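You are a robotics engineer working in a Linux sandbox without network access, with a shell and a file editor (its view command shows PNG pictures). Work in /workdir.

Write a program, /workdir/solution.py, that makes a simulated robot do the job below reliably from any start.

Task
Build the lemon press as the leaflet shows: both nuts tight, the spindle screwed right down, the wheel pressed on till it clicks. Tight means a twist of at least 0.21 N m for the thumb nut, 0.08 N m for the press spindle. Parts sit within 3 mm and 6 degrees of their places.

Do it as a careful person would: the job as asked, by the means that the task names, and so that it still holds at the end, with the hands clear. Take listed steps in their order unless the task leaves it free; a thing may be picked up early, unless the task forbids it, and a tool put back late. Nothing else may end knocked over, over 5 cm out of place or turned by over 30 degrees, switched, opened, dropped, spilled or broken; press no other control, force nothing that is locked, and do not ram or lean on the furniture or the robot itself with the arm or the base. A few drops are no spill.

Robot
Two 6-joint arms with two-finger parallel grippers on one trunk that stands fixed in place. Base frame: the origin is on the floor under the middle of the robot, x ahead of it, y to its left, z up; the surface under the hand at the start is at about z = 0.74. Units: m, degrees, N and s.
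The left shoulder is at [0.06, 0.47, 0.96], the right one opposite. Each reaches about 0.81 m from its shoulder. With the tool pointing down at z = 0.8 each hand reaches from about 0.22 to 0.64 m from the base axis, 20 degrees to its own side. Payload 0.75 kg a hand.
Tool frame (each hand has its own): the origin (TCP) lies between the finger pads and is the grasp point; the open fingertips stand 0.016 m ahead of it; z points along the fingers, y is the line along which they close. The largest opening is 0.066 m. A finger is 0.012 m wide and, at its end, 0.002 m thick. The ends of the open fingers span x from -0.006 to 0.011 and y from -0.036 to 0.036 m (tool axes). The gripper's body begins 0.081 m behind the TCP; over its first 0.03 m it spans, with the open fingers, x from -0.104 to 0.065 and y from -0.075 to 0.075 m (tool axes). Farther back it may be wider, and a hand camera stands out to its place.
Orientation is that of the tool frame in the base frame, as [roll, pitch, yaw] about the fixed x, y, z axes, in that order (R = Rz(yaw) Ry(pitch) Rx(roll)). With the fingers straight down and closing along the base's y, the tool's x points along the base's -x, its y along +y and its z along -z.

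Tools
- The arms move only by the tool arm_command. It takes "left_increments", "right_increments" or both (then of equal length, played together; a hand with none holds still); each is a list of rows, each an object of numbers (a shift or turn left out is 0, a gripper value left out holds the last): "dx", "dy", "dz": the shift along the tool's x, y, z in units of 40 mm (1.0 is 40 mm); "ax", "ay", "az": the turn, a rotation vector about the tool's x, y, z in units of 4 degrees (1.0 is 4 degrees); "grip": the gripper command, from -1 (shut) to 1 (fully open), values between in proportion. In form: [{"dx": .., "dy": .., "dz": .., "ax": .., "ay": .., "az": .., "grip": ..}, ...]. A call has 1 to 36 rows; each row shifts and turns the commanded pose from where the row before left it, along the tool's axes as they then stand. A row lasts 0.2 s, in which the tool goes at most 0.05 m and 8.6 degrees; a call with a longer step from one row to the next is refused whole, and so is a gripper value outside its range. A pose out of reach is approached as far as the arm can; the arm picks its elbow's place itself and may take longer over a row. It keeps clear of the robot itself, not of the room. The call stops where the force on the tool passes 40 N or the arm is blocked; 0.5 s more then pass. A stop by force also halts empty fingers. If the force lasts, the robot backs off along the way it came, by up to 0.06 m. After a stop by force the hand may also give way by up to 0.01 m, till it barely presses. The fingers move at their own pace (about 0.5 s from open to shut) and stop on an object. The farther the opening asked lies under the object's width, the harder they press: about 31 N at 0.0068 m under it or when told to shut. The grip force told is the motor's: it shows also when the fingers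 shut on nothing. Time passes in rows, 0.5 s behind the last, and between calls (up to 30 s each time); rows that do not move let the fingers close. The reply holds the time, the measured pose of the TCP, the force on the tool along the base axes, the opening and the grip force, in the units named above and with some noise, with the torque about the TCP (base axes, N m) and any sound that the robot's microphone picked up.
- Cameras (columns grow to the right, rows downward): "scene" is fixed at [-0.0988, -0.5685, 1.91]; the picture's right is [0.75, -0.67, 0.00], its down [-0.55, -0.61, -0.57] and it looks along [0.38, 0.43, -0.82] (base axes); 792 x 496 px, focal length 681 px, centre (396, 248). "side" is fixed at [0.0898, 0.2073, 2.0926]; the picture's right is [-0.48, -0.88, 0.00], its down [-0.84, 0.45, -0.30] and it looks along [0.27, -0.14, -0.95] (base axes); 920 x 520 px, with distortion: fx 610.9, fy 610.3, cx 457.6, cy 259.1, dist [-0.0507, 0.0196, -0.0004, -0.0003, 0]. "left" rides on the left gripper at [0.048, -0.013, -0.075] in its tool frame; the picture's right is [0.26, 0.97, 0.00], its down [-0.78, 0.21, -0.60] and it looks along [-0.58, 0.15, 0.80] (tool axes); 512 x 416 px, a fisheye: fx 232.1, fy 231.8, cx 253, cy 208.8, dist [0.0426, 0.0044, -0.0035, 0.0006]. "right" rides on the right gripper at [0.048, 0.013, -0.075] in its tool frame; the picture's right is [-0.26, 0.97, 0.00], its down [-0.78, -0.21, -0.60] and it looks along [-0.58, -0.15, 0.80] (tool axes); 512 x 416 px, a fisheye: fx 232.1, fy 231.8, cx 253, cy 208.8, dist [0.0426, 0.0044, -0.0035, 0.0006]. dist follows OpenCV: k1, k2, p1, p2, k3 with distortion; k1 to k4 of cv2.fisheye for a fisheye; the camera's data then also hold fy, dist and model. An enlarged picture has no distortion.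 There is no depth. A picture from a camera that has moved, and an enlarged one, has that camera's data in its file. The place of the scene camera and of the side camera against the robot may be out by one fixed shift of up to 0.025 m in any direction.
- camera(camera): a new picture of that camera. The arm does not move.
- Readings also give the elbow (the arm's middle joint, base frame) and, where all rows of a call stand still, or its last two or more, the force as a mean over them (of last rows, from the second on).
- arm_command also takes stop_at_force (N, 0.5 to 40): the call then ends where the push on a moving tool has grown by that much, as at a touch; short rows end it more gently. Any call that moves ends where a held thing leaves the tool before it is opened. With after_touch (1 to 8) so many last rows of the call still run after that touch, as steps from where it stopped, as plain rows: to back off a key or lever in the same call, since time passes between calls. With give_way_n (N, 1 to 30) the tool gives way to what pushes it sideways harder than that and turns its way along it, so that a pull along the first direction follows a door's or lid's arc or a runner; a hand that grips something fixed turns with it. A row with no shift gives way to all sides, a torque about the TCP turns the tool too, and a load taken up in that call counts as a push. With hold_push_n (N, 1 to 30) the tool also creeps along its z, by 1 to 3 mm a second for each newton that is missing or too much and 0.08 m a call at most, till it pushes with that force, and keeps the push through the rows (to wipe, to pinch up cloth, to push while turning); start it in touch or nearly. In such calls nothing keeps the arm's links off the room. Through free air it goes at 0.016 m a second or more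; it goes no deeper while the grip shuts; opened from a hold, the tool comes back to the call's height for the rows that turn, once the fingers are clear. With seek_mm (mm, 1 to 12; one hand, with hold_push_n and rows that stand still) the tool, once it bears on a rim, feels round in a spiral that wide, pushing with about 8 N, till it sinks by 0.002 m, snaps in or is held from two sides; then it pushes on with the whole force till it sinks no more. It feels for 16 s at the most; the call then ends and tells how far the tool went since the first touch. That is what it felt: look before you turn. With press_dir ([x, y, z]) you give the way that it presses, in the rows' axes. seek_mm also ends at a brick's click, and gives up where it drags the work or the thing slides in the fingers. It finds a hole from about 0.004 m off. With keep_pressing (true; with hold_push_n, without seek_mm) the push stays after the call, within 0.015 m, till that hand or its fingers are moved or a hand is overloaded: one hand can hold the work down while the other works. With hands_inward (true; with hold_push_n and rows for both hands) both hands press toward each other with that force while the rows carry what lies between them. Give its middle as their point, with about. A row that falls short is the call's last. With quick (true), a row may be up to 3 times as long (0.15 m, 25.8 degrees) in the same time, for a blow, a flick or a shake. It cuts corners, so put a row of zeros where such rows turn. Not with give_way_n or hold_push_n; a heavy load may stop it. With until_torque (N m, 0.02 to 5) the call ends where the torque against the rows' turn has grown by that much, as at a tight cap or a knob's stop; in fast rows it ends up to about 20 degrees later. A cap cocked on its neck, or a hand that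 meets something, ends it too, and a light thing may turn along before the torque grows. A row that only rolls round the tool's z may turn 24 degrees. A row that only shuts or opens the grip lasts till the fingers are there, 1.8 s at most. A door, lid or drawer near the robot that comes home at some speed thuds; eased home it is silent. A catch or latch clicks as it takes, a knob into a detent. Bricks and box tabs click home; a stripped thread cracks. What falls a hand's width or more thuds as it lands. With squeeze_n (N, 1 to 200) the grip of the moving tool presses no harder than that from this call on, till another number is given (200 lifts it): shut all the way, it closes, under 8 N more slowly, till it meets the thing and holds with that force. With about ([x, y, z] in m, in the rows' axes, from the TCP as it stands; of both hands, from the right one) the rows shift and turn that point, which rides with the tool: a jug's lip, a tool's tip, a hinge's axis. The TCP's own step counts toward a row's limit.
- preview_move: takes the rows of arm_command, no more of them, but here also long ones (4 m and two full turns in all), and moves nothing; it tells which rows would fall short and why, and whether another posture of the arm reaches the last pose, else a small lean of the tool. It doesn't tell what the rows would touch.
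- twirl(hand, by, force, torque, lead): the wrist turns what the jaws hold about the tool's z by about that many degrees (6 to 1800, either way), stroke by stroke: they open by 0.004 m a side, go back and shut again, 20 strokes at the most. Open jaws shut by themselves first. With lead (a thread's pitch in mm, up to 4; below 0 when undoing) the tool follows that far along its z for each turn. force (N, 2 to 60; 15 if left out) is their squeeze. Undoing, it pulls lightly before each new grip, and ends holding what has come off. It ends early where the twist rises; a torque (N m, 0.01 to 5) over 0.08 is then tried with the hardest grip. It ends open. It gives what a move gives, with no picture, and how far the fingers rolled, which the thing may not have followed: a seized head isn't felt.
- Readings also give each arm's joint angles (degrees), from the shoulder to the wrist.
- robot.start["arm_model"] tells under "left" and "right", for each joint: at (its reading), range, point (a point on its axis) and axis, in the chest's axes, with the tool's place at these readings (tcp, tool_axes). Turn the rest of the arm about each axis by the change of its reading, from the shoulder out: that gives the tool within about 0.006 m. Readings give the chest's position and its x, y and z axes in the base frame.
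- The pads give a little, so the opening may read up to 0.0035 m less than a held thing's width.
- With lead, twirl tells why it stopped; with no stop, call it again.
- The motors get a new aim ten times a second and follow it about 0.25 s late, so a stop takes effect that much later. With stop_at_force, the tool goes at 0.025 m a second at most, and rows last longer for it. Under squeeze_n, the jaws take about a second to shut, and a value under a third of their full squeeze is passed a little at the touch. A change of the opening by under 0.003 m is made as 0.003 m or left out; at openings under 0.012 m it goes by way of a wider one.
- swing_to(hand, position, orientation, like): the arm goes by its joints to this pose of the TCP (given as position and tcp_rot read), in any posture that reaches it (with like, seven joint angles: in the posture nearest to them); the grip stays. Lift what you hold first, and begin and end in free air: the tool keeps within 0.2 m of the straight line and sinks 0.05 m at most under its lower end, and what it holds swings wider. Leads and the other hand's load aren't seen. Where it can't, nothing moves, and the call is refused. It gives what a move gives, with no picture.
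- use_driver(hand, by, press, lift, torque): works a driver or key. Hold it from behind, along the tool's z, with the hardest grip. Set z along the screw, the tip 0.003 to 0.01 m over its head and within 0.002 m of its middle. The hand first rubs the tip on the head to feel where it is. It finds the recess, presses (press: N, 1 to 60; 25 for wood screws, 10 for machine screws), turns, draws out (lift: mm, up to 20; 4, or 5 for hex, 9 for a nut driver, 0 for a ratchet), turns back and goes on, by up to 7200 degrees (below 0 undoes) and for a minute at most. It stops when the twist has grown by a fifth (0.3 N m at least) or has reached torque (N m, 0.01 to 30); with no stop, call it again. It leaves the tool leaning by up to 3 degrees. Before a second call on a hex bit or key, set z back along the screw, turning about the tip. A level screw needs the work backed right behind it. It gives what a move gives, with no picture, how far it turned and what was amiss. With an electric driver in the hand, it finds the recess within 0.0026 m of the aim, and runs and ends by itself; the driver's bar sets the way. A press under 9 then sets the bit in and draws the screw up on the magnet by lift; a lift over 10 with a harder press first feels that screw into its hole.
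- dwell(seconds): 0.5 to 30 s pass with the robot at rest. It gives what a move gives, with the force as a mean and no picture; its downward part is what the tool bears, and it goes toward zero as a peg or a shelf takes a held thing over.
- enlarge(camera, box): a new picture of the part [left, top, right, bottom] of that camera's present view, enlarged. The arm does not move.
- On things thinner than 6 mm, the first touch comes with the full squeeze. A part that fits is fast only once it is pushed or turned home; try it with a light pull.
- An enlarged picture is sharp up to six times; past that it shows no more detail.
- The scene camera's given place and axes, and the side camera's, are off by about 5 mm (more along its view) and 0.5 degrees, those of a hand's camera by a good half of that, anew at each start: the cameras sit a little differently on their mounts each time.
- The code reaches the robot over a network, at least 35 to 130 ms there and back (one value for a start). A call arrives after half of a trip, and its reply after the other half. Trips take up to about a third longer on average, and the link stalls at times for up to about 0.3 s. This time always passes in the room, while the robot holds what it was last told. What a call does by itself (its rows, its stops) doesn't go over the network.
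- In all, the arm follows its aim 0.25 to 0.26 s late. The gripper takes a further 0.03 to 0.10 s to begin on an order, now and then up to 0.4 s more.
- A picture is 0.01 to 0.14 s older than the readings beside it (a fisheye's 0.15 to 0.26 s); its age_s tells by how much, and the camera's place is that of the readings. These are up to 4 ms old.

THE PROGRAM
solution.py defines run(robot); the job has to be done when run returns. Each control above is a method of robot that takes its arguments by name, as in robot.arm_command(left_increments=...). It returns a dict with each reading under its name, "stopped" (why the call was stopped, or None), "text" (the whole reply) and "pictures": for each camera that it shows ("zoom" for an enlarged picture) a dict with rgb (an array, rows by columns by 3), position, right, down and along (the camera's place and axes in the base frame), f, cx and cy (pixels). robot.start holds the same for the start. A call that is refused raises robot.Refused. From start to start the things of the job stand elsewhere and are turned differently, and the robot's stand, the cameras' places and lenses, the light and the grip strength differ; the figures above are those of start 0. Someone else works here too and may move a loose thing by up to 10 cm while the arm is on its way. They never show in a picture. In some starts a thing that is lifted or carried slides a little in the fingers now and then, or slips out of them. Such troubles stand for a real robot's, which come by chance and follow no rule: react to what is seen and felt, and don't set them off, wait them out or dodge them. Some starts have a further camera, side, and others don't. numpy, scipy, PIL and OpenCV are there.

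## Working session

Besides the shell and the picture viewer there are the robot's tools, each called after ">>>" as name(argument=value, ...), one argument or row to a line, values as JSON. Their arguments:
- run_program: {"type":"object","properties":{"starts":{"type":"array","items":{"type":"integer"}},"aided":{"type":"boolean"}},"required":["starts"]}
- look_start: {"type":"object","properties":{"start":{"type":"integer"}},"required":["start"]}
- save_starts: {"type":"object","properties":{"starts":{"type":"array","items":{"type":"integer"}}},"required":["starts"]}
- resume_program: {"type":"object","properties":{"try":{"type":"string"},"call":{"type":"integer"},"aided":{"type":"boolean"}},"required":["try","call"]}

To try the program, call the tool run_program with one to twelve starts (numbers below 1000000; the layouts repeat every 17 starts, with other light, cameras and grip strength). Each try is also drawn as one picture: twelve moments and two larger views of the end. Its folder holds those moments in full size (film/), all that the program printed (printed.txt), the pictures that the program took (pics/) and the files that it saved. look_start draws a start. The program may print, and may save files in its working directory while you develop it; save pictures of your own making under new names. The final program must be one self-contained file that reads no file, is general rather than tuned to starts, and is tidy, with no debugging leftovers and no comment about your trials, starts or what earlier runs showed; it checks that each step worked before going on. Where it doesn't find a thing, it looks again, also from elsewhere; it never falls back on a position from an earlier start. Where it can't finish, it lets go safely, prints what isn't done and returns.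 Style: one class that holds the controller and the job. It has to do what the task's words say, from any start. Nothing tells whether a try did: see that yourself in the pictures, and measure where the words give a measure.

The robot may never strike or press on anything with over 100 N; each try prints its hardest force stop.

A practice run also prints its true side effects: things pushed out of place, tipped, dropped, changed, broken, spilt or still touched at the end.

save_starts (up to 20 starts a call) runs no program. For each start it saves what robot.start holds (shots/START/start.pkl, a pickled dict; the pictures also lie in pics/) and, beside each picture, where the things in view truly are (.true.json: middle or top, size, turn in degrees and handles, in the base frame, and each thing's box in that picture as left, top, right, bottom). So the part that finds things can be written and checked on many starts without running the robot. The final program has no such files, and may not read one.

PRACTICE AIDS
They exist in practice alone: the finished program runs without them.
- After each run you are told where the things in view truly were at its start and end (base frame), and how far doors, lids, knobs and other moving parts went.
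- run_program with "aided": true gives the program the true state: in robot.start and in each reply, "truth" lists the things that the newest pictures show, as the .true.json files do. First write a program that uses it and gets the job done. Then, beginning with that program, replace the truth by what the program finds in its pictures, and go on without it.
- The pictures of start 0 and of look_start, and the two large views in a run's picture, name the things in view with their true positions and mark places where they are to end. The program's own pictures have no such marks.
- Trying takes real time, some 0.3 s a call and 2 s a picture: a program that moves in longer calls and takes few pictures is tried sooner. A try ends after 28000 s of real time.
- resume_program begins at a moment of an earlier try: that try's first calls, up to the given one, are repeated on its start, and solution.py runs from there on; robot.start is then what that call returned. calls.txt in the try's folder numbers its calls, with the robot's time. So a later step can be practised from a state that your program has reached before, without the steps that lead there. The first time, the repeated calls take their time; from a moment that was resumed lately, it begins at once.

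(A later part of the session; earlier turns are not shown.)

```bash
cd /workdir; cat dev1.py; cat cfg.py
```

```text
import functools,io
def P(T): return np.round(np.r_[T[:3,3],Rotation.from_matrix(T[:3,:3]).as_euler('ZYX',True)],1)
def brief(x):
    if isinstance(x,Record):
        if hasattr(x,'side'): return x.side[0].upper()
        if hasattr(x,'kind'): return x.kind
        if hasattr(x,'cost') and hasattr(x,'arm'): return f'<{x.arm.side} cost {x.cost:.2f} tilt {angle_between(x.pick[:3,2],-UP):.0f}/{angle_between(x.put[:3,2],-UP):.0f} {x.grasp.use}>'
        return '.'
    if isinstance(x,np.ndarray): return str(P(x)) if x.shape==(4,4) else str(x.round(1)) if x.size<7 else '#'
    if isinstance(x,(float,np.floating)): return f'{x:.2f}'
    if isinstance(x,(list,tuple)): return '('+','.join(map(brief,x))+')' if len(x)<5 else '#'
    return str(x)[:40]
DEPTH=[0]
def traced(name,extra=None,head=False,quiet=False):
    f=getattr(PressBuilder,name)
    def g(s,*a,**k):
        if head: log(' '*DEPTH[0]+f'[{len(s.robot.rec)-1} t{s.robot.t:.0f}]>',name,*map(brief,a))
        DEPTH[0]+=head; t0=time.process_time(); pre=extra(s,a,None) if extra else None
        try: r=f(s,*a,**k)
        except PressBuilder.Trouble as e:
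            if not getattr(e,'told',0): log(' '*DEPTH[0]+'TROUBLE',name,e); e.told=1
            raise
        finally: DEPTH[0]-=head
        dt=time.process_time()-t0
        if not head and not(quiet and r is None): log(' '*DEPTH[0]+f'[{len(s.robot.rec)-1}]',name,*[brief(x) for x in a if isinstance(x,Record) and hasattr(x,'kind')],'->',brief(r) if not isinstance(r,dict) else '',extra(s,a,pre) if extra else '',f'cpu{dt:.1f}' if dt>.6 else '')
        return r
    setattr(PressBuilder,name,g)
def x_conf(s,a,pre):
    if pre is None: s.obs=[]; return invert(s.where(a[0].camera))@s.where(a[1])@shift(*a[1].shape.middle)
    T=invert(s.where(a[0].camera))@s.where(a[1])@shift(*a[1].shape.middle); return f'{twist_between(pre,T).round(1)} {s.obs}'
def x_move(s,a,pre): return 1 if pre is None else f'miss {(s.where(a[0])-a[1])[:3,3].round(1)} calls {len(s.robot.rec)-s.n0}' if 1 else 0
def x_move(s,a,pre):
    if pre is None: return len(s.robot.rec)
    return f'miss {(s.where(a[0])-a[1])[:3,3].round(1)} n{len(s.robot.rec)-pre}'
_obs,_res=PressBuilder.observe,PressBuilder.resemblance
def obs(s,v,b): r=_obs(s,v,b); s.__dict__.setdefault('obs',[]).append(round(float(r),2)); return r
def res(s,v,b): r=_res(s,v,b); s.__dict__.setdefault('obs',[]).append([round(float(x),2) for x in r]); return r
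PressBuilder.observe,PressBuilder.resemblance=obs,res
for n in 'nudge put_down look_round pick put_in set_aside search survey draw_base_near check_seat line_up close_in'.split()+[n for n in 'start_thread screw_home press_on offer hand_over'.split() if hasattr(PressBuilder,n)]: traced(n,head=True)
traced('confirm',x_conf); traced('settle',x_move); traced('lower',x_move); traced('travel',x_move); traced('plan',quiet=True); traced('stroke',lambda s,a,p:1 if p is None else f'wound {s.wound(a[0]):.0f}'); traced('take_thread',lambda s,a,p:1 if p is None else f'z {a[1].pose[2,3]:.1f} tcp {(invert(s.where(a[1]))@s.where(a[0]))[:3,3].round(1)}'); [traced(n,lambda s,a,p: 1 if p is None else P(s.where(a[0]))) for n in ('find','find_anyhow')]
def x_push(s,a,p):
    if p is None: return 1
    r=s.robot.rec[-1]; arm=a[0]
    return f"F {r[arm.side+'_force']} T {r[arm.side+'_ft_torque']} lead {(arm.aim-arm.joints).round(2)} tcp {P(s.where(arm))} load {P(invert(s.where(s.base))@s.where(arm.held)) if arm.held else ''} "+' | '.join(l for l in r['text'].splitlines() if not l.startswith(('left','right','chest','time')))
traced('push',x_push); traced('set_grip',lambda s,a,p: 1 if p is None else f'open {a[0].opening:.1f} f {a[0].grip_force}'); traced('plan_base',lambda s,a,p:1)
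_look=PressBuilder.look
def look(s,arm):
    v=_look(s,arm); s.robot.rec[-1]['belief']=[(b.kind,s.where(b)) for b in s.bodies]; return v
PressBuilder.look=look
def state(b):
    r=b.robot; b.robot=None
    for a in b.arms.values():
        if getattr(a,'view',None): a.view.slopes={}; a.view.colours={}
    d=pickle.dumps({k:v for k,v in b.__dict__.items()}); b.robot=r; return d
def run(robot):
    spy=Spy(robot); b=PressBuilder(spy); t0=time.time(); steps=STEPS
    if RESUME:
        fresh=b.bodies; b.__dict__.update(pickle.load(open(RESUME,'rb'))); b.robot=spy; b.note(robot.start)
        for x,y in zip(b.bodies,fresh): x.shape=y.shape
        for a in b.arms.values(): a.aim=a.joints; a.aim_known=False
    try:
        for name in steps:
            spy.tag=name if isinstance(name,str) else 'x'; log('=====',name,len(spy.rec)-1,'t',spy.t,'real',round(time.time()-t0),'cpu',round(time.process_time()))
            if name=='draw_base_near': b.persist(b.draw_base_near)
            elif isinstance(name,str): getattr(b,name)()
            else: name(b)
            open(f'after_{spy.tag}_{len(spy.rec)-1}.pkl','wb').write(state(b))
        print('DONE')
    except Exception as e: log(traceback.format_exc()); print('EXC',spy.tag,repr(e))
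    spy.save(); print('real',round(time.time()-t0),'robot',spy.t)
RESUME=None
STEPS='survey fit_pan fit_staves fit_hoop fit_ram fit_tubes fit_beam fit_nuts fit_spindle fit_wheel stand_down'.split()
```

```bash
cd /workdir && cat src/10_geometry.py src/20_shapes.py
```

```text
"""Builds the lemon press with two arms.

Lengths are in millimetres and angles in degrees. A pose is a 4 x 4 matrix; a twist is a shift followed by a
rotation vector. The poses of all things and the arms' calibration form one Kalman filter, which is fed by
fitting the edges of each thing's shape to the cameras' pictures.
"""
import contextlib
import itertools
from types import SimpleNamespace as Record

import cv2
import numpy as np
from scipy.ndimage import binary_erosion
from scipy.spatial import ConvexHull, cKDTree
from scipy.spatial.transform import Rotation

TABLE = 740.0
RADIAN = np.pi / 180
UP = np.array([0.0, 0.0, 1.0])


# ---------------------------------------------------------------------------------------------------- geometry

def shift(x=0.0, y=0.0, z=0.0):
    pose = np.eye(4)
    pose[:3, 3] = x, y, z
    return pose


def turn(axis, angle):
    i, j = {"x": (1, 2), "y": (2, 0), "z": (0, 1)}[axis]
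    pose = np.eye(4)
    pose[i, i] = pose[j, j] = np.cos(angle * RADIAN)
    pose[j, i] = np.sin(angle * RADIAN)
    pose[i, j] = -pose[j, i]
    return pose


def on_table(x, y, yaw=0.0):
    return shift(x, y, TABLE) @ turn("z", yaw)


def yaw_of(pose):
    return np.arctan2(pose[1, 0], pose[0, 0]) / RADIAN


def angle_between(a, b):
    return np.arctan2(length(np.cross(a, b)), np.dot(a, b)) / RADIAN


def length(vectors):
    return np.linalg.norm(vectors, axis=-1)


def unit(vectors):
    return vectors / (length(vectors)[..., None] + 1e-12)


def spread_out(points, count):
    """The indices of that many points which lie far from each other."""
    picks, distance = [0], length(points - points[0])
    while len(picks) < min(count, len(points)):
        picks.append(int(distance.argmax()))
        distance = np.minimum(distance, length(points - points[picks[-1]]))
    return picks


def place_points(pose, points):
    return points @ pose[:3, :3].T + pose[:3, 3]


def invert(pose):
    inverse = np.eye(4)
    inverse[:3, :3] = pose[:3, :3].T
    inverse[:3, 3] = -pose[:3, 3] @ pose[:3, :3]
    return inverse


def pose_of(twist):
    pose = shift(*twist[:3])
    pose[:3, :3] = cv2.Rodrigues(np.asarray(twist[3:], float) * RADIAN)[0]
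    return pose


def twist_between(start, end):
    step = invert(start) @ end
    return np.r_[step[:3, 3], Rotation.from_matrix(step[:3, :3]).as_rotvec() / RADIAN]


def adjoint(pose):
    """The matrix that carries a twist from the pose's own axes to the axes in which the pose is given."""
    matrix = np.zeros((6, 6))
    matrix[:3, :3] = matrix[3:, 3:] = pose[:3, :3]
    matrix[:3, 3:] = np.cross(pose[:3, 3], pose[:3, :3].T).T * RADIAN
    return matrix


# -------------------------------------------------------------------------------------------------- kinematics

SHOULDER = {"left": np.array([60.0, 470.0, 960.0]), "right": np.array([60.0, -470.0, 960.0])}
JOINT_SIGNS = {"left": np.array([-1, 1, 1, -1, 1, -1]), "right": np.ones(6)}
JOINT_AXES = "zyyxyx"
LOWEST_JOINTS, HIGHEST_JOINTS = np.array([-165, -95, 18, -145, 9, -173]), np.array([165, 70, 168, 145, 125, 173])
JOINT_RESERVE = np.array([5, 4, 9, 5, 5, 5])
ELBOW_OFFSET, UPPER_ARM, FOREARM, WRIST_TO_TOOL = 59.55, 300.0, 300.0, 200.3
LINKS = [np.eye(4), np.eye(4), shift(ELBOW_OFFSET, 0, UPPER_ARM) @ turn("y", -90), shift(FOREARM), np.eye(4), np.eye(4)]
FLANGE = shift(WRIST_TO_TOOL) @ turn("y", 90)


def link_poses(side, joints):
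    """The poses of the six links, from the waist outward, and last that of the tool."""
    poses = [shift(*SHOULDER[side])]
    for link, axis, angle in zip(LINKS, JOINT_AXES, joints * JOINT_SIGNS[side]):
        poses.append(poses[-1] @ link @ turn(axis, angle))
    return poses[1:] + [poses[-1] @ FLANGE]


def tool_pose(side, joints):
    return link_poses(side, joints)[-1]


def joint_twists(side, joints):
    """The twist in the base frame for one degree of each joint, as columns."""
    poses = link_poses(side, joints)
    axes = np.array([pose[:3, "xyz".index(axis)] for pose, axis in zip(poses, JOINT_AXES)]) * JOINT_SIGNS[side][:, None]
    return np.vstack([np.cross([pose[:3, 3] for pose in poses[:6]], axes).T * RADIAN, axes.T])


def solve_joints(side, pose):
    """The joint angles with the elbow up for a pose of the tool, or None if it is out of reach."""
    wrist = pose[:3, 3] - WRIST_TO_TOOL * pose[:3, 2] - SHOULDER[side]
    upper, crook = np.hypot(ELBOW_OFFSET, UPPER_ARM), np.arctan2(ELBOW_OFFSET, UPPER_ARM)
    cosine = (wrist @ wrist - upper ** 2 - FOREARM ** 2) / (2 * upper * FOREARM)
    if abs(cosine) > 1:
        return None
    bend = np.arccos(cosine)
    rise = np.arctan2(wrist[2], np.hypot(*wrist[:2])) + np.arctan2(FOREARM * np.sin(bend), upper + FOREARM * cosine)
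    waist, shoulder, elbow = np.array([np.arctan2(wrist[1], wrist[0]), np.pi / 2 - crook - rise, bend + crook]) / RADIAN
    hand = (turn("z", waist) @ turn("y", shoulder + elbow - 90)).T @ pose @ turn("y", -90)
    wrist_angles = np.arctan2([hand[1, 0], np.hypot(hand[1, 0], hand[2, 0]), hand[0, 1]],
                              [-hand[2, 0], hand[0, 0], hand[0, 2]])
    return np.r_[waist, shoulder, elbow, wrist_angles / RADIAN] * JOINT_SIGNS[side]


def leaning(side, point, tilt=0.0, twist=0.0):
    """A tool pose whose fingers point down and, by the tilt, away from the shoulder."""
    outward = np.asarray(point) - SHOULDER[side]
    return shift(*point) @ turn("z", np.arctan2(outward[1], outward[0]) / RADIAN) @ turn("y", 180 - tilt) @ turn("z", twist)


# ------------------------------------------------------------------------------------------------------ shapes
# A shape has edges (points with tangents), convex solids that hide what lies behind them, and a skin of coloured
# surface points. An edge with a radius is the axis of a round bar, and stands for its outline on one side.

PLATE_TOP, ROD_OFFSET, ROD_TOP = 11.8, 93.0, 137.0
PAN_FLOOR, BOSS_TOP, POCKET_RADIUS = 3.0, 15.0, 40.1
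STAVE_LENGTH, TUBE_LENGTH, BEAM_HEIGHT, NUT_HEIGHT, HOOP_HEIGHT, RAM_HEIGHT = 64.0, 92.0, 20.0, 12.0, 15.0, 68.0
THREAD_LENGTH, COLLAR_HEIGHT, STUB_TOP, WHEEL_HEIGHT = 46.0, 14.0, 26.0, 23.9
TIP_X, TIP_Z, FINGER_SLOPE, WIDEST = 3.5, 15.1, 0.104, 66.0
MOST_FACES = 18


def new_shape():
    return Record(points=[], tangents=[], radii=[], solids=[])


def circle(radius, centre=(0, 0), corners=72):
    angles = (np.arange(corners) + 0.5) * 2 * np.pi / corners
    return np.c_[np.cos(angles), np.sin(angles)] * radius + centre


def rectangle(half_x, half_y, centre=(0, 0), rounding=0.0, corners=24):
    arcs = circle(1.0, corners=corners if rounding else 4)
    return np.sign(arcs) * [half_x - rounding, half_y - rounding] + arcs * rounding + centre


def turned(outline, angle):
    return np.asarray(outline, float) @ turn("z", angle)[:2, :2].T


def at_height(outline, z):
    return np.c_[outline, np.full(len(outline), z)]


def add_edge(shape, corners, spacing, radius=0.0):
    """Samples a chain of straight lines evenly."""
    corners = np.asarray(corners, float)
    steps = np.diff(corners, axis=0)
    along = np.r_[0, np.cumsum(length(steps))]
    count = max(1, round(along[-1] / spacing))
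    marks = (np.arange(count) + 0.5) * along[-1] / count
    piece = np.searchsorted(along, marks) - 1
    shape.radii += [radius] * count
    shape.tangents.append(unit(steps[piece]))
    shape.points.append(corners[piece] + unit(steps[piece]) * (marks - along[piece])[:, None])


def add_rim(shape, outline, z, spacing, radius=0.0):
    add_edge(shape, at_height(np.vstack([outline, outline[:1]]), z), spacing, radius)


def add_uprights(shape, outline, bottom, top, spacing):
    for x, y in outline:
        add_edge(shape, [(x, y, bottom), (x, y, top)], spacing)


def add_prism(shape, outline, bottom, top, colour):
    shape.solids.append((np.vstack([at_height(outline, bottom), at_height(outline, top)]), colour))


def add_cylinder(shape, radius, bottom, top, colour, centre=(0, 0), spacing=None):
    add_prism(shape, circle(radius, centre, 16), bottom, top, colour)
    for side in (-1, 1) if spacing else ():
        add_edge(shape, [(*centre, bottom), (*centre, top)], spacing, side * radius)


def add_ring(shape, inner, outer, bottom, top, colour, pieces=16):
    inside, outside = circle(inner / np.cos(np.pi / pieces), corners=pieces), circle(outer, corners=pieces)
    for k in range(pieces):
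        add_prism(shape, [inside[k - 1], outside[k - 1], outside[k], inside[k]], bottom, top, colour)


def depth_in(planes, points):
    """How far each point lies inside each solid (points by solids); negative outside."""
    heights = points @ planes[..., :3].reshape(-1, 3).T + planes[..., 3].ravel()
    return -heights.reshape(len(points), *planes.shape[:2]).max(axis=2)


def finish(shape, spacing=4.0):
    """Turns the lists into arrays, the solids into their faces' planes, and samples the skin."""
    shape.points, shape.tangents = (np.vstack(rows + [np.zeros((0, 3))]) for rows in (shape.points, shape.tangents))
    shape.radii = np.reshape(shape.radii, (-1, 1))
    planes, skin, colours = [], [], []
    for corners, colour in shape.solids:
        hull = ConvexHull(corners)
        faces = np.unique(hull.equations.round(4) + 0.0, axis=0)
        planes.append(np.resize(faces, (MOST_FACES, 4)))
        for face in faces:
            flat = corners[np.abs(corners @ face[:3] + face[3]) < 0.05]
            middle = flat.mean(axis=0)
            axes = np.linalg.svd(flat - middle)[2][:2]
            reach = np.abs((flat - middle) @ axes.T).max(axis=0)
            ticks = [((np.arange(n) + 0.5) / n * 2 - 1) * r for r, n in zip(reach, np.ceil(2 * reach / spacing))]
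            grid = middle + np.array(list(itertools.product(*ticks))) @ axes
            grid = grid[depth_in(faces[None], grid)[:, 0] > -0.1]
            skin.append(np.c_[grid, np.tile(face[:3], (len(grid), 1))])
            colours += [colour] * len(grid)
    shape.planes, skin = np.array(planes), np.vstack(skin)
    outer = depth_in(shape.planes, skin[:, :3] + 0.3 * skin[:, 3:]).max(axis=1) < 0
    shape.skin, shape.normals, shape.colours = skin[outer, :3], skin[outer, 3:], np.array(colours)[outer]
    shape.corners = np.vstack([corners for corners, _ in shape.solids])
    shape.middle = (shape.corners.min(axis=0) + shape.corners.max(axis=0)) / 2
    shape.half = shape.corners.max(axis=0) - shape.middle
    shape.radius = length(shape.corners - shape.middle).max()
    return shape


def base_shape():
    shape = new_shape()
    add_rim(shape, rectangle(114.5, 82.5, rounding=11.6), 11.5, 8)
    add_rim(shape, rectangle(115, 83, rounding=12), 1.0, 12)
    add_prism(shape, rectangle(115, 83, rounding=12, corners=12), 0, 11.5, "green")
    for peg in np.vstack([rectangle(45, 74.5), rectangle(74.5, 45)]):
        add_cylinder(shape, 3.8, 11.5, 16.5, "green", peg, 2.5)
        add_rim(shape, circle(3.8, peg), 12, 4)
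    for x in (-ROD_OFFSET, ROD_OFFSET):
        add_cylinder(shape, 3.95, 11.5, ROD_TOP - 1, "steel", (x, 0), 5)
        add_rim(shape, circle(3, (x, 0)), ROD_TOP, 2)
    return finish(shape)


def pan_shape():
    shape = new_shape()
    add_rim(shape, rectangle(69.7, 69.7, rounding=9.7), 19.5, 7)
    add_rim(shape, rectangle(70, 70, rounding=10), 0.7, 10)
    add_rim(shape, rectangle(67.7, 67.7, rounding=7.7), 19.5, 10)
    add_prism(shape, rectangle(70, 70, rounding=10, corners=12), 0, PAN_FLOOR, "cream")
    add_cylinder(shape, 35, 0, BOSS_TOP, "cream")
    for angle in range(0, 360, 90):
        add_prism(shape, turned(rectangle(1.2, 63, (68.8, 0)), angle), 0, 19.7, "cream")
    add_prism(shape, rectangle(11.9, 13, (0, -83)), 0, PAN_FLOOR, "cream")
    for side in (-1, 1):
        add_prism(shape, rectangle(1.25, 13, (side * 10.65, -83)), 0, 15, "cream")
        add_edge(shape, [(side * 11.9, -72, 15), (side * 11.9, -96, 15)], 4)
    add_edge(shape, [(-11.9, -72, 0.3), (-11.9, -96, 0.3), (11.9, -96, 0.3), (11.9, -72, 0.3)], 4)
    for angle in range(90, 450, 36):
        wall = turned(rectangle(1.2, 7.8, (46.4, 0)), angle)
        wedge = np.vstack([turned([(35.3, 9.6), (44.7, 9.6)], angle), turned([(44.7, -9.6), (35.3, -9.6)], angle + 36)])
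        for outline in (wall, wedge):
            add_prism(shape, outline, 0, BOSS_TOP, "cream")
            add_rim(shape, outline, BOSS_TOP, 4)
        add_edge(shape, at_height(turned([(35, -7.5), (35, 7.5)], angle), BOSS_TOP), 4)
    return finish(shape)


def rack_shape():
    shape = new_shape()
    outline = rectangle(90, 45)
    add_rim(shape, outline, 19, 6)
    add_rim(shape, outline, 0, 8)
    add_uprights(shape, outline, 1, 18, 6)
    add_prism(shape, outline, 0, 19, "brown")
    for slot in RACK_SLOTS:
        add_rim(shape, rectangle(10.25, 5.9, slot[:2, 3]), 19, 8)
    return finish(shape)


def stave_shape():
    shape = new_shape()
    add_uprights(shape, rectangle(8.9, 4.4), 3, STAVE_LENGTH - 3, 4)
    for z, end in ((2.3, 0.0), (STAVE_LENGTH - 2.3, STAVE_LENGTH)):
        add_rim(shape, rectangle(9.05, 4.55), z, 2)
        add_rim(shape, rectangle(7.5, 3.0), end, 2)
    shape.solids.append((np.vstack([at_height(rectangle(8.8, 4.3), z) for z in (2.3, STAVE_LENGTH - 2.3)]
                                   + [at_height(rectangle(7.5, 3.0), z) for z in (0, STAVE_LENGTH)]), "wood"))
    return finish(shape, 3)


def hoop_shape():
    shape = new_shape()
    for radius, z in ((49.05, HOOP_HEIGHT), (37.3, HOOP_HEIGHT - 0.3), (37.25, 12.1), (49.2, -0.5), (46.8, 0.5)):
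        add_rim(shape, circle(radius), z, 5)
    add_ring(shape, 37.3, 49.3, 12, HOOP_HEIGHT, "steel", 24)
    add_ring(shape, 46.7, 49.3, 0, 12, "steel", 24)
    return finish(shape)


def ram_shape():
    shape = new_shape()
    add_rim(shape, circle(33.95), 12.9, 4)
    add_rim(shape, circle(34.05), 0.7, 4)
    add_rim(shape, circle(13.85), RAM_HEIGHT - 0.35, 3)
    add_cylinder(shape, 34, 0, 13, "wood", spacing=4)
    add_cylinder(shape, 14, 13, RAM_HEIGHT - 3, "wood", spacing=4)
    add_cylinder(shape, 14, RAM_HEIGHT - 3, RAM_HEIGHT, "steel")
    return finish(shape)


def stand_shape():
    shape = new_shape()
    for outline, top in ((rectangle(52.5, 30, (5, 0)), 6), (rectangle(22.5, 30, (80, 0)), 24)):
        add_rim(shape, outline, top, 5)
        add_prism(shape, outline, 0, top, "brown")
    add_rim(shape, rectangle(75, 30, (27.5, 0)), 0, 6)
    add_rim(shape, circle(7.5, (80, 0)), 24, 3)
    for slot in STAND_SLOTS:
        add_cylinder(shape, 3.6, 6, 24, "brown", slot[:2, 3])
    return finish(shape)


def tube_shape():
    shape = new_shape()
    add_cylinder(shape, 9, 0, TUBE_LENGTH, "steel", spacing=4)
    for radius, z in itertools.product((9, 4.4), (0, TUBE_LENGTH)):
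        add_rim(shape, circle(radius), z, 2)
    return finish(shape)


def beam_shape():
    shape = new_shape()
    outline = rectangle(108, 15)
    add_prism(shape, outline, 0, BEAM_HEIGHT, "green")
    add_uprights(shape, outline, 1, BEAM_HEIGHT - 1, 4)
    for z in (0, BEAM_HEIGHT):
        add_rim(shape, outline, z, 4)
        for x, radius in ((-ROD_OFFSET, 4.6), (0, 6.6), (ROD_OFFSET, 4.6)):
            add_rim(shape, circle(radius, (x, 0)), z, 2)
    return finish(shape)


def nut_shape():
    shape = new_shape()
    add_cylinder(shape, 15, 1.3, NUT_HEIGHT - 1.3, "brass", spacing=2.5)
    add_cylinder(shape, 14, 1.3, NUT_HEIGHT, "gleaming brass")
    add_cylinder(shape, 9.5, 0, 1.3, "gleaming brass")
    for radius, z, spacing in ((14.95, 1.4, 2.5), (14.35, NUT_HEIGHT - 0.5, 2.5), (4.3, NUT_HEIGHT - 0.5, 1.5),
                               (10.3, -1.1, 3), (10.0, -3.6, 3), (4.5, -2.0, 1.5)):
        add_rim(shape, circle(radius), z, spacing)
    return finish(shape)


def spindle_shape():
    """Its origin lies under the collar, its z points to the stub."""
    shape = new_shape()
    add_cylinder(shape, 14, 0, COLLAR_HEIGHT, "brass", spacing=2)
    add_cylinder(shape, 5, COLLAR_HEIGHT, STUB_TOP, "steel", spacing=2)
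    add_cylinder(shape, 6, 3 - THREAD_LENGTH, 0, "steel", spacing=2)
    add_cylinder(shape, 3.5, -THREAD_LENGTH, 0, "steel")
    for radius, z in ((13.7, 0.5), (13.5, COLLAR_HEIGHT - 0.1), (4.6, STUB_TOP), (3.2, 0.4 - THREAD_LENGTH)):
        add_rim(shape, circle(radius), z, 2)
    return finish(shape, 3)


def wheel_shape():
    shape = new_shape()
    add_cylinder(shape, 12, 0, WHEEL_HEIGHT, "red", spacing=2.5)
    add_ring(shape, 33.8, 41.4, 1.4, 9.8, "red", 24)
    add_rim(shape, circle(37.8), 7.4, 3, 4.2)
    for radius, z, spacing in ((11.8, WHEEL_HEIGHT, 2.5), (11.7, -0.3, 3), (34.05, 9.8, 4), (33.4, 1.3, 4), (41.7, 1.3, 4)):
        add_rim(shape, circle(radius), z, spacing)
    return finish(shape)


def finger_shape(side):
    """A finger on the tool's positive or negative y, with the jaws shut."""
    def inner(x, z):
        return x, side * FINGER_SLOPE * (TIP_Z - z), z

    def outer(x, z):
        return x, side * min(1.6 + 0.455 * (TIP_Z - z), 27), z

    shape = new_shape()
    blade = [(-1.45, TIP_Z), (8.5, TIP_Z), (18.6, -36), (-19.9, -36)]
    knuckle = [(18.6, -36), (28, -45), (29, -53), (22, -62), (-22, -62), (-27, -55), (-19.9, -36)]
    for outline in (blade, knuckle, rectangle(20, 7, (0, -68))):
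        shape.solids.append((np.array([face(x, z) for x, z in outline for face in (inner, outer)]), "dark"))
    add_edge(shape, [outer(16.4, -25), outer(8.5, TIP_Z)], 1.5)
    add_edge(shape, [inner(*blade[3]), inner(*blade[0]), inner(*blade[1])], 1.5)
    return finish(shape)


def palm_shape(side):
    """The rail, the motor, the hand camera and the bracket behind the fingers."""
    shape = new_shape()
    for outline, front, back in ((rectangle(20, 75), -74, -101), (rectangle(32, 27, (-9, 0)), -89, -215),
                                 (rectangle(23, 13, (43, 13 * side)), -68, -93),
                                 (rectangle(40, 23, (-78, 0)), -95, -143)):
        add_prism(shape, outline, back, front, "dark")
    return finish(shape, 8)


RACK_SLOTS = [shift(34 * k, y, 5) for y in (-26, 26) for k in range(-2, 3)]
STAND_SLOTS = [shift(x, 0, 6) for x in (-27.5, 27.5)]

ROUND = ("hoop", "ram", "tube", "nut", "spindle", "wheel")

# The ways in which each thing can rest on the table, each with the turn after which it looks the same.
UPRIGHT = np.eye(4)
RESTINGS = {"base": [(turn("z", -180), 180)], "pan": [(UPRIGHT, 360)], "rack": [(UPRIGHT, 180)], "stand": [(UPRIGHT, 360)],
            "hoop": [(UPRIGHT, 0)], "wheel": [(UPRIGHT, 0)], "beam": [(UPRIGHT, 180)],
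            "nut": [(UPRIGHT, 0), (shift(z=11.2) @ turn("y", 180), 0), (shift(-6, 0, 14.9) @ turn("y", 90), 360)],
            "ram": [(UPRIGHT, 0), (shift(z=36.4) @ turn("y", 110), 360), (shift(z=17) @ turn("y", 30), 360)],
            "spindle": [(shift(z=13.8) @ turn("y", 80.5), 360), (shift(z=THREAD_LENGTH), 0)],
            "stave": [(UPRIGHT, 180), (shift(0, 32, 4.4) @ turn("x", 90), 180), (shift(-32, 0, 8.9) @ turn("y", 90), 180)],
            "tube": [(UPRIGHT, 0), (shift(-46, 0, 9) @ turn("y", 90), 180)]}

# The looks of each material: mean and spread of log(red / green), log(blue / green) and log(green), less the table's.
COLOURS = {"table": [((0, 0, -0.05), (0.04, 0.04, 0.3))],
           "green": [((-0.17, -0.29, -0.45), (0.13, 0.08, 0.35))],
           "brown": [((0.42, -0.2, -0.85), (0.12, 0.09, 0.35))],
           "wood": [((0.46, -0.42, -0.55), (0.14, 0.11, 0.5))],
           "cream": [((0.2, -0.14, 0.25), (0.07, 0.08, 0.25))],
           "steel": [((0.13, -0.08, -0.35), (0.09, 0.075, 0.55)), ((0.06, -0.04, -0.85), (0.07, 0.06, 0.25))],
           "brass": [((0.33, -0.8, -0.4), (0.13, 0.27, 0.7)), ((0.22, -0.4, -0.7), (0.09, 0.15, 0.4))],
           "gleaming brass": [((0.33, -0.8, -0.4), (0.13, 0.27, 0.7)), ((0.19, -0.3, 0.45), (0.07, 0.22, 0.2))],
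           "red": [((1.0, -0.17, -0.85), (0.28, 0.18, 0.45))]}
```

```bash
cd /workdir && cat src/25_grasps.py src/30_belief.py
```

```text
# ------------------------------------------------------------------------------------------------------ grasps

ALL_ROUND, LEANS, STEEP = range(0, 360, 15), range(-45, 46, 15), (-15, 0, 15)
DIAGONALS = [quarter + angle for quarter in range(0, 360, 90) for angle in (35, 45, 55)]
ON_TABLE = "carry", "twirl", "shift"


def pinches(point, azimuths, tilts, width, bite, gap=7.0, use="carry", cost=0.0, frame=UPRIGHT):
    """Grasps of a point in a thing's axes. The jaws close across the azimuth, the fingers lean about that line
    by the tilt, and their tips reach past the point by the bite. A thing to be twirled lies on the tool's axis."""
    back = shift(0 if use == "twirl" else -3, 0, bite - TIP_Z)
    return [Record(pose=frame @ shift(*point) @ turn("z", azimuth) @ turn("y", 180 - tilt) @ back,
                   width=width, opening=width + 2 * gap, use=use, cost=cost) for azimuth in azimuths for tilt in tilts]


def wall_pinches(point, azimuths, tilts, width, bite, cost=0.0):
    """Grasps of a wall that runs round a thing's z, at a point turned by each azimuth."""
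    return [grasp for azimuth in azimuths for grasp in
            pinches(place_points(turn("z", azimuth), np.array(point)), (azimuth, azimuth + 180), tilts, width, bite, cost=cost)]


GRASPS = {
    "base": [grasp for x in (-ROD_OFFSET, ROD_OFFSET) for grasp in pinches((x, 0, 58), ALL_ROUND, LEANS, 8, 11, 9)
             if grasp.pose[0, 2] * x < 1],
    "pan": (wall_pinches((0, 68.8, 12), (-90, 0, 90), LEANS, 2.5, 5)
            + [grasp for x in (-35, 35) for grasp in wall_pinches((x, 68.8, 12), (0, 90, 180, 270), LEANS, 2.5, 5, 1.0)]),
    "stave": [grasp for z in (8, STAVE_LENGTH - 8) for grasp in
              pinches((0, 0, z), (0, 180), ALL_ROUND, 9, 7) + pinches((0, 0, z), (90, 270), ALL_ROUND, 18, 2.5, use="shift")
              + pinches((0, 0, z), (0, 180), DIAGONALS, 9, 4, cost=0.5)
              + pinches((0, 0, z), (90, 270), DIAGONALS, 18, -1.2, use="shift", cost=0.5)],
    "hoop": wall_pinches((0, 43.3, HOOP_HEIGHT - 1.5), ALL_ROUND, STEEP, 12, 5.5),
    "ram": (pinches((0, 0, RAM_HEIGHT - 12), ALL_ROUND, STEEP, 28, 7, 6)
            + pinches((0, 0, RAM_HEIGHT - 12), ALL_ROUND, range(30, 331, 15), 28, 7, 6, use="shift")),
    "tube": [grasp for z in (12, TUBE_LENGTH - 12) for grasp in
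             pinches((0, 0, z), ALL_ROUND, ALL_ROUND, 18, 7) + pinches((0, 0, z), ALL_ROUND, DIAGONALS, 18, 4, cost=0.5)],
    "beam": pinches((0, 0, 12), (0, 180), LEANS, 30, 6),
    "nut": (pinches((0, 0, 6), ALL_ROUND, [0], 30, 2.3, use="twirl")
            + pinches((0, 0, 7.5), ALL_ROUND, (*LEANS, -50, 50), 30, 1.5, use="shift")
            + pinches((0, 0, 4.2), ALL_ROUND, (130, 150, 180, 210, 230), 30, 1.0, use="shift")),
    "spindle": (pinches((0, 0, 7), ALL_ROUND, [0], 28, 4.5, use="twirl")
                + pinches((0, 0, -22), ALL_ROUND, (-80, -90, -105), 12, 5.5, 6, use="offer")
                + pinches((0, 0, 7), ALL_ROUND, ALL_ROUND, 28, 4, 5, use="shift")
                + pinches((0, 0, 7), np.arange(0, 360, 7.5), np.arange(-135, -44, 7.5), 28, 1.5, 5, use="shift", cost=0.5)
                + pinches((0, 7, 0), (0, 180), ALL_ROUND, 14, -7.2, 5, use="shift", cost=0.5, frame=turn("x", 90))),
    "wheel": pinches((0, 0, 19), ALL_ROUND, STEEP, 24, 5.5) + pinches((0, 0, 19), ALL_ROUND, (-45, -30, 30, 45), 24, 5.5, use="shift"),
}

# The poses, in a thing's own axes, in which it looks and serves the same.
SPINS = [turn("z", angle) for angle in ALL_ROUND]
HALF_TURNS = [turn("z", 0), turn("z", 180)]
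ALIKE = {"pan": [UPRIGHT], "hoop": SPINS, "ram": SPINS, "beam": HALF_TURNS, "nut": SPINS, "spindle": SPINS, "wheel": SPINS,
         "stave": HALF_TURNS + [pose @ shift(z=STAVE_LENGTH) @ turn("y", 180) for pose in HALF_TURNS],
         "tube": SPINS + [pose @ shift(z=TUBE_LENGTH) @ turn("y", 180) for pose in SPINS]}

# ---------------------------------------------------------------------------------------------- the controller

CAMERA_MOUNT = {"left": pose_of([48.2, -12.8, -74.7, -31.15, -24.0, 72.45]),
                "right": pose_of([48.2, 12.8, -74.7, -25.7, -33.35, 100.8])}
OFFSET_SPREAD = np.array([1.8, 0.8, 0.8, 4.0, 2.5, 2.5])
PLAY = np.array([0.06, 0.08, 0.08, 0.1, 0.12, 0.12])
JOINT_SCATTER = np.array([0.06, 0.14, 0.15, 0.06, 0.09, 0.08])
STIFFNESS = np.array([4.0, 4.5, 4.4, 0.9, 3.0, 0.18])
FLAT = np.array([1, 1, 0, 0, 0, 1])
SLIPS = [0.5, 0.1, 0.5, 0.6, 0.8, 0.4], [1.5, 0.3, 1.5, 1.8, 2.4, 1.2], [4, 0.3, 8, 1.5, 4, 1], [3, 0.5, 3, 4, 12, 3]
SEAT_DOUBTS = [0.7, 0.7, 2, 1.5, 1.5, 1], [3, 3, 6, 5, 5, 5]
BOTH = ("left", "right")
AWAY = shift(z=-5000)
PLATFORM = np.array([(x, y, z) for y in range(-620, 621, 10) for x, z in ((185, 800), (185, 820), (185, 840), (160, 840), (130, 840))], float)
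STAND_OFF, RISE, HOVER, RELEASE, STROKE = 40.0, 20.0, 22.0, 5.0, 290.0
LIGHT_GRIP, HARD_GRIP = 13, 200
PECKS = [(0, 0), (0, 0), (1.2, 0), (-0.6, 1), (-0.6, -1), (-2, 0), (1, 1.7), (1, -1.7)]
# Rounds of places (x, y, z, tilt, twist) from which the right hand looks at its half of the table; the left mirrors them.
STATIONS = [[(375, -370, 1000, 0, 0), (455, -420, 945, -12, 0), (455, -335, 945, 0, -60), (385, -225, 950, -15, -30),
             (450, -220, 945, 24, 0), (345, -90, 980, 0, 0), (480, -80, 945, 15, 90)],
            [(400, -500, 950, 10, 0), (470, -300, 950, 28, 0), (420, -280, 940, 0, 30), (310, -400, 960, -4, 0),
             (385, -170, 940, -15, 0), (455, -115, 940, 0, -60)]]


class PressBuilder:
    class Trouble(Exception):
        """A step did not work out."""

    class Missing(Trouble):
        """A part is nowhere to be seen."""

    def __init__(self, robot):
        self.robot = robot
        self.covariance = np.zeros((0, 0))
        self.bodies = []
        self.clutter = PLATFORM
        self.shapes = {"base": base_shape(), "pan": pan_shape(), "rack": rack_shape(), "stave": stave_shape(),
                       "hoop": hoop_shape(), "ram": ram_shape(), "stand": stand_shape(), "tube": tube_shape(),
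                       "beam": beam_shape(), "nut": nut_shape(), "spindle": spindle_shape(), "wheel": wheel_shape()}
        self.arms = {side: self.add_arm(side) for side in BOTH}
        (self.base, self.rack, self.pan, self.stand, self.beam, self.wheel, self.hoop, self.ram, self.spindle, *self.nuts) = (
            self.add_body(kind, None, AWAY, np.zeros(6)) for kind in "base rack pan stand beam wheel hoop ram spindle nut nut".split())
        self.staves = [self.add_body("stave", self.rack, slot, [0.6, 0.6, 0.2, 0.3, 0.3, 2]) for slot in RACK_SLOTS]
        self.tubes = [self.add_body("tube", self.stand, slot, [0.6, 0.6, 0.4, 0.3, 0.3, 0]) for slot in STAND_SLOTS]
        self.lost = None
        self.note(robot.start)

    # ------------------------------------------------------------------------------------------------- belief

    def add_states(self, spread):
        first, count = len(self.covariance), len(spread)
        self.covariance = np.pad(self.covariance, (0, count))
        self.covariance[first:, first:] = np.diag(np.square(spread))
        return slice(first, first + count)

    def add_body(self, kind, parent, pose, spread, shape=None):
        """Adds a thing whose pose is given against its parent: another body, an arm, or None for the room."""
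        body = Record(kind=kind, shape=shape or self.shapes.get(kind), parent=parent, pose=pose, last_seen=None,
                      rise=RISE + {"stave": 5, "tube": 12}.get(kind, 0), states=self.add_states(spread),
                      places=[(parent, pose)] if kind in ("stave", "tube") else [])
        self.bodies.append(body)
        return body

    def add_arm(self, side):
        """An arm's foot and camera sit a little off, and its joints differ from their readings by offsets and play."""
        arm = Record(kind="arm", side=side, errors=np.zeros(12), joints=np.zeros(6), opening=WIDEST, held=None,
                     grasp=None, view=None, parked=False,
                     aim=None, aim_known=False, heading=np.zeros(6), trim=np.zeros((2, 6)), table_colour=None,
                     states=self.add_states(np.r_[OFFSET_SPREAD, PLAY]))
        arm.parent = self.add_body("foot", None, shift(*SHOULDER[side]), [4, 4, 3, 0.4, 0.4, 0])
        arm.camera = self.add_body("camera", arm, CAMERA_MOUNT[side], [2.5, 2.5, 2.5, 0.6, 0.6, 0.6])
        arm.palm = self.add_body("palm", arm, np.eye(4), np.zeros(6), palm_shape(-1 if side == "left" else 1))
        arm.fingers = [self.add_body("finger", arm, np.eye(4), np.zeros(6), finger_shape(sign)) for sign in (-1, 1)]
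        return arm

    @staticmethod
    def misplacement(arm):
        """The motion that takes an arm from where it is meant to stand to where it stands."""
        return arm.parent.pose @ shift(*-SHOULDER[arm.side])

    def pose_for(self, arm, joints):
        """Where the tool truly is when the joints read so."""
        return self.misplacement(arm) @ tool_pose(arm.side, joints + arm.errors[:6] + arm.errors[6:])

    def joints_for(self, arm, pose):
        """What the joints read when the tool truly is there; None if it is out of reach."""
        joints = solve_joints(arm.side, invert(self.misplacement(arm)) @ pose)
        return None if joints is None else joints - arm.errors[:6] - arm.errors[6:]

    def where(self, body):
        """The believed pose in the base frame; for an arm that of its tool."""
        if body is None:
            return np.eye(4)
        return self.pose_for(body, body.joints) if body.kind == "arm" else self.where(body.parent) @ body.pose

    def is_missing(self, body):
        return self.where(body)[2, 3] < 0

    def sensitivity(self, body):
        """The body's twist in the base frame for a unit of each state."""
        matrix = np.zeros((6, len(self.covariance)))
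        while body is not None:
            if body.kind == "arm":
                twists = joint_twists(body.side, body.joints + body.errors[:6])
                matrix[:, body.states] = np.tile(adjoint(self.misplacement(body)) @ twists, 2)
            else:
                matrix[:, body.states] = adjoint(self.where(body))
            body = body.parent
        return matrix

    def relative_sensitivity(self, body, other):
        """The same for the body's motion against another, in the body's own axes."""
        return adjoint(invert(self.where(body))) @ (self.sensitivity(body) - self.sensitivity(other))

    def correct(self, change):
        for arm in self.arms.values():
            arm.errors = arm.errors + change[arm.states]
        for body in self.bodies:
            if change[body.states].any():
                body.pose = body.pose @ pose_of(change[body.states])

    def put(self, body, parent, pose, spread, kept=np.zeros(6)):
        """Gives a body a new parent and pose. Kept and spread, both in the parent's axes, tell which of its
        former errors stay with it and how large the new ones are."""
        old_axes, new_axes = (np.kron(np.eye(2), at[:3, :3]) for at in (invert(self.where(parent)) @ self.where(body), pose))
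        change = np.eye(len(self.covariance))
        change[body.states] = new_axes.T @ np.diag(kept) @ old_axes @ self.relative_sensitivity(body, parent)
        self.covariance = change @ self.covariance @ change.T
        body.parent, body.pose = parent, pose
        self.loosen(body, spread)

    def loosen(self, body, spread):
        """Adds doubt about a body's pose, in its parent's axes; a load turns about the fingertips."""
        pivot = shift(3, 0, 8) if body.parent is not None and body.parent.kind == "arm" else shift(*body.pose[:3, 3])
        axes = adjoint(invert(body.pose) @ pivot)
        axes[5] *= body.kind not in ROUND
        self.covariance[body.states, body.states] += axes @ np.diag(np.square(spread)) @ axes.T

    def note(self, reply):
        """Takes over the readings of a reply."""
        self.latest = Record(stances=[], heard=str(reply.get("heard", "")))
        for side, arm in self.arms.items():
            pose = shift(*np.multiply(reply[side + "_position"], 1000))
            pose[:3, :3] = Rotation.from_euler("xyz", reply[side + "_tcp_rot"], degrees=True).as_matrix()
            joints = solve_joints(side, pose)
            if joints is None:
                joints = np.delete(reply[side + "_joint angles"], 2)
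            if arm.aim is None or reply.get("stopped"):
                arm.aim, arm.aim_known = joints, False
            arm.opening, arm.grip_force = reply[side + "_grip_width"] * 1000, reply[side + "_grip_force"]
            self.latest.stances.append((joints, arm.opening))
        self.revisit(self.latest)
        return reply

    def set_joints(self, arm, joints):
        """What is known of the joints' play fades as they move."""
        kept = np.full(6, np.exp(-np.abs(joints - arm.joints).max() / 15))
        play = np.arange(6, 12) + arm.states.start
        arm.joints = joints
        arm.errors[6:] *= kept
        self.covariance[play] *= kept[:, None]
        self.covariance[:, play] *= kept
        self.covariance[play, play] += (1 - kept ** 2) * PLAY ** 2
```

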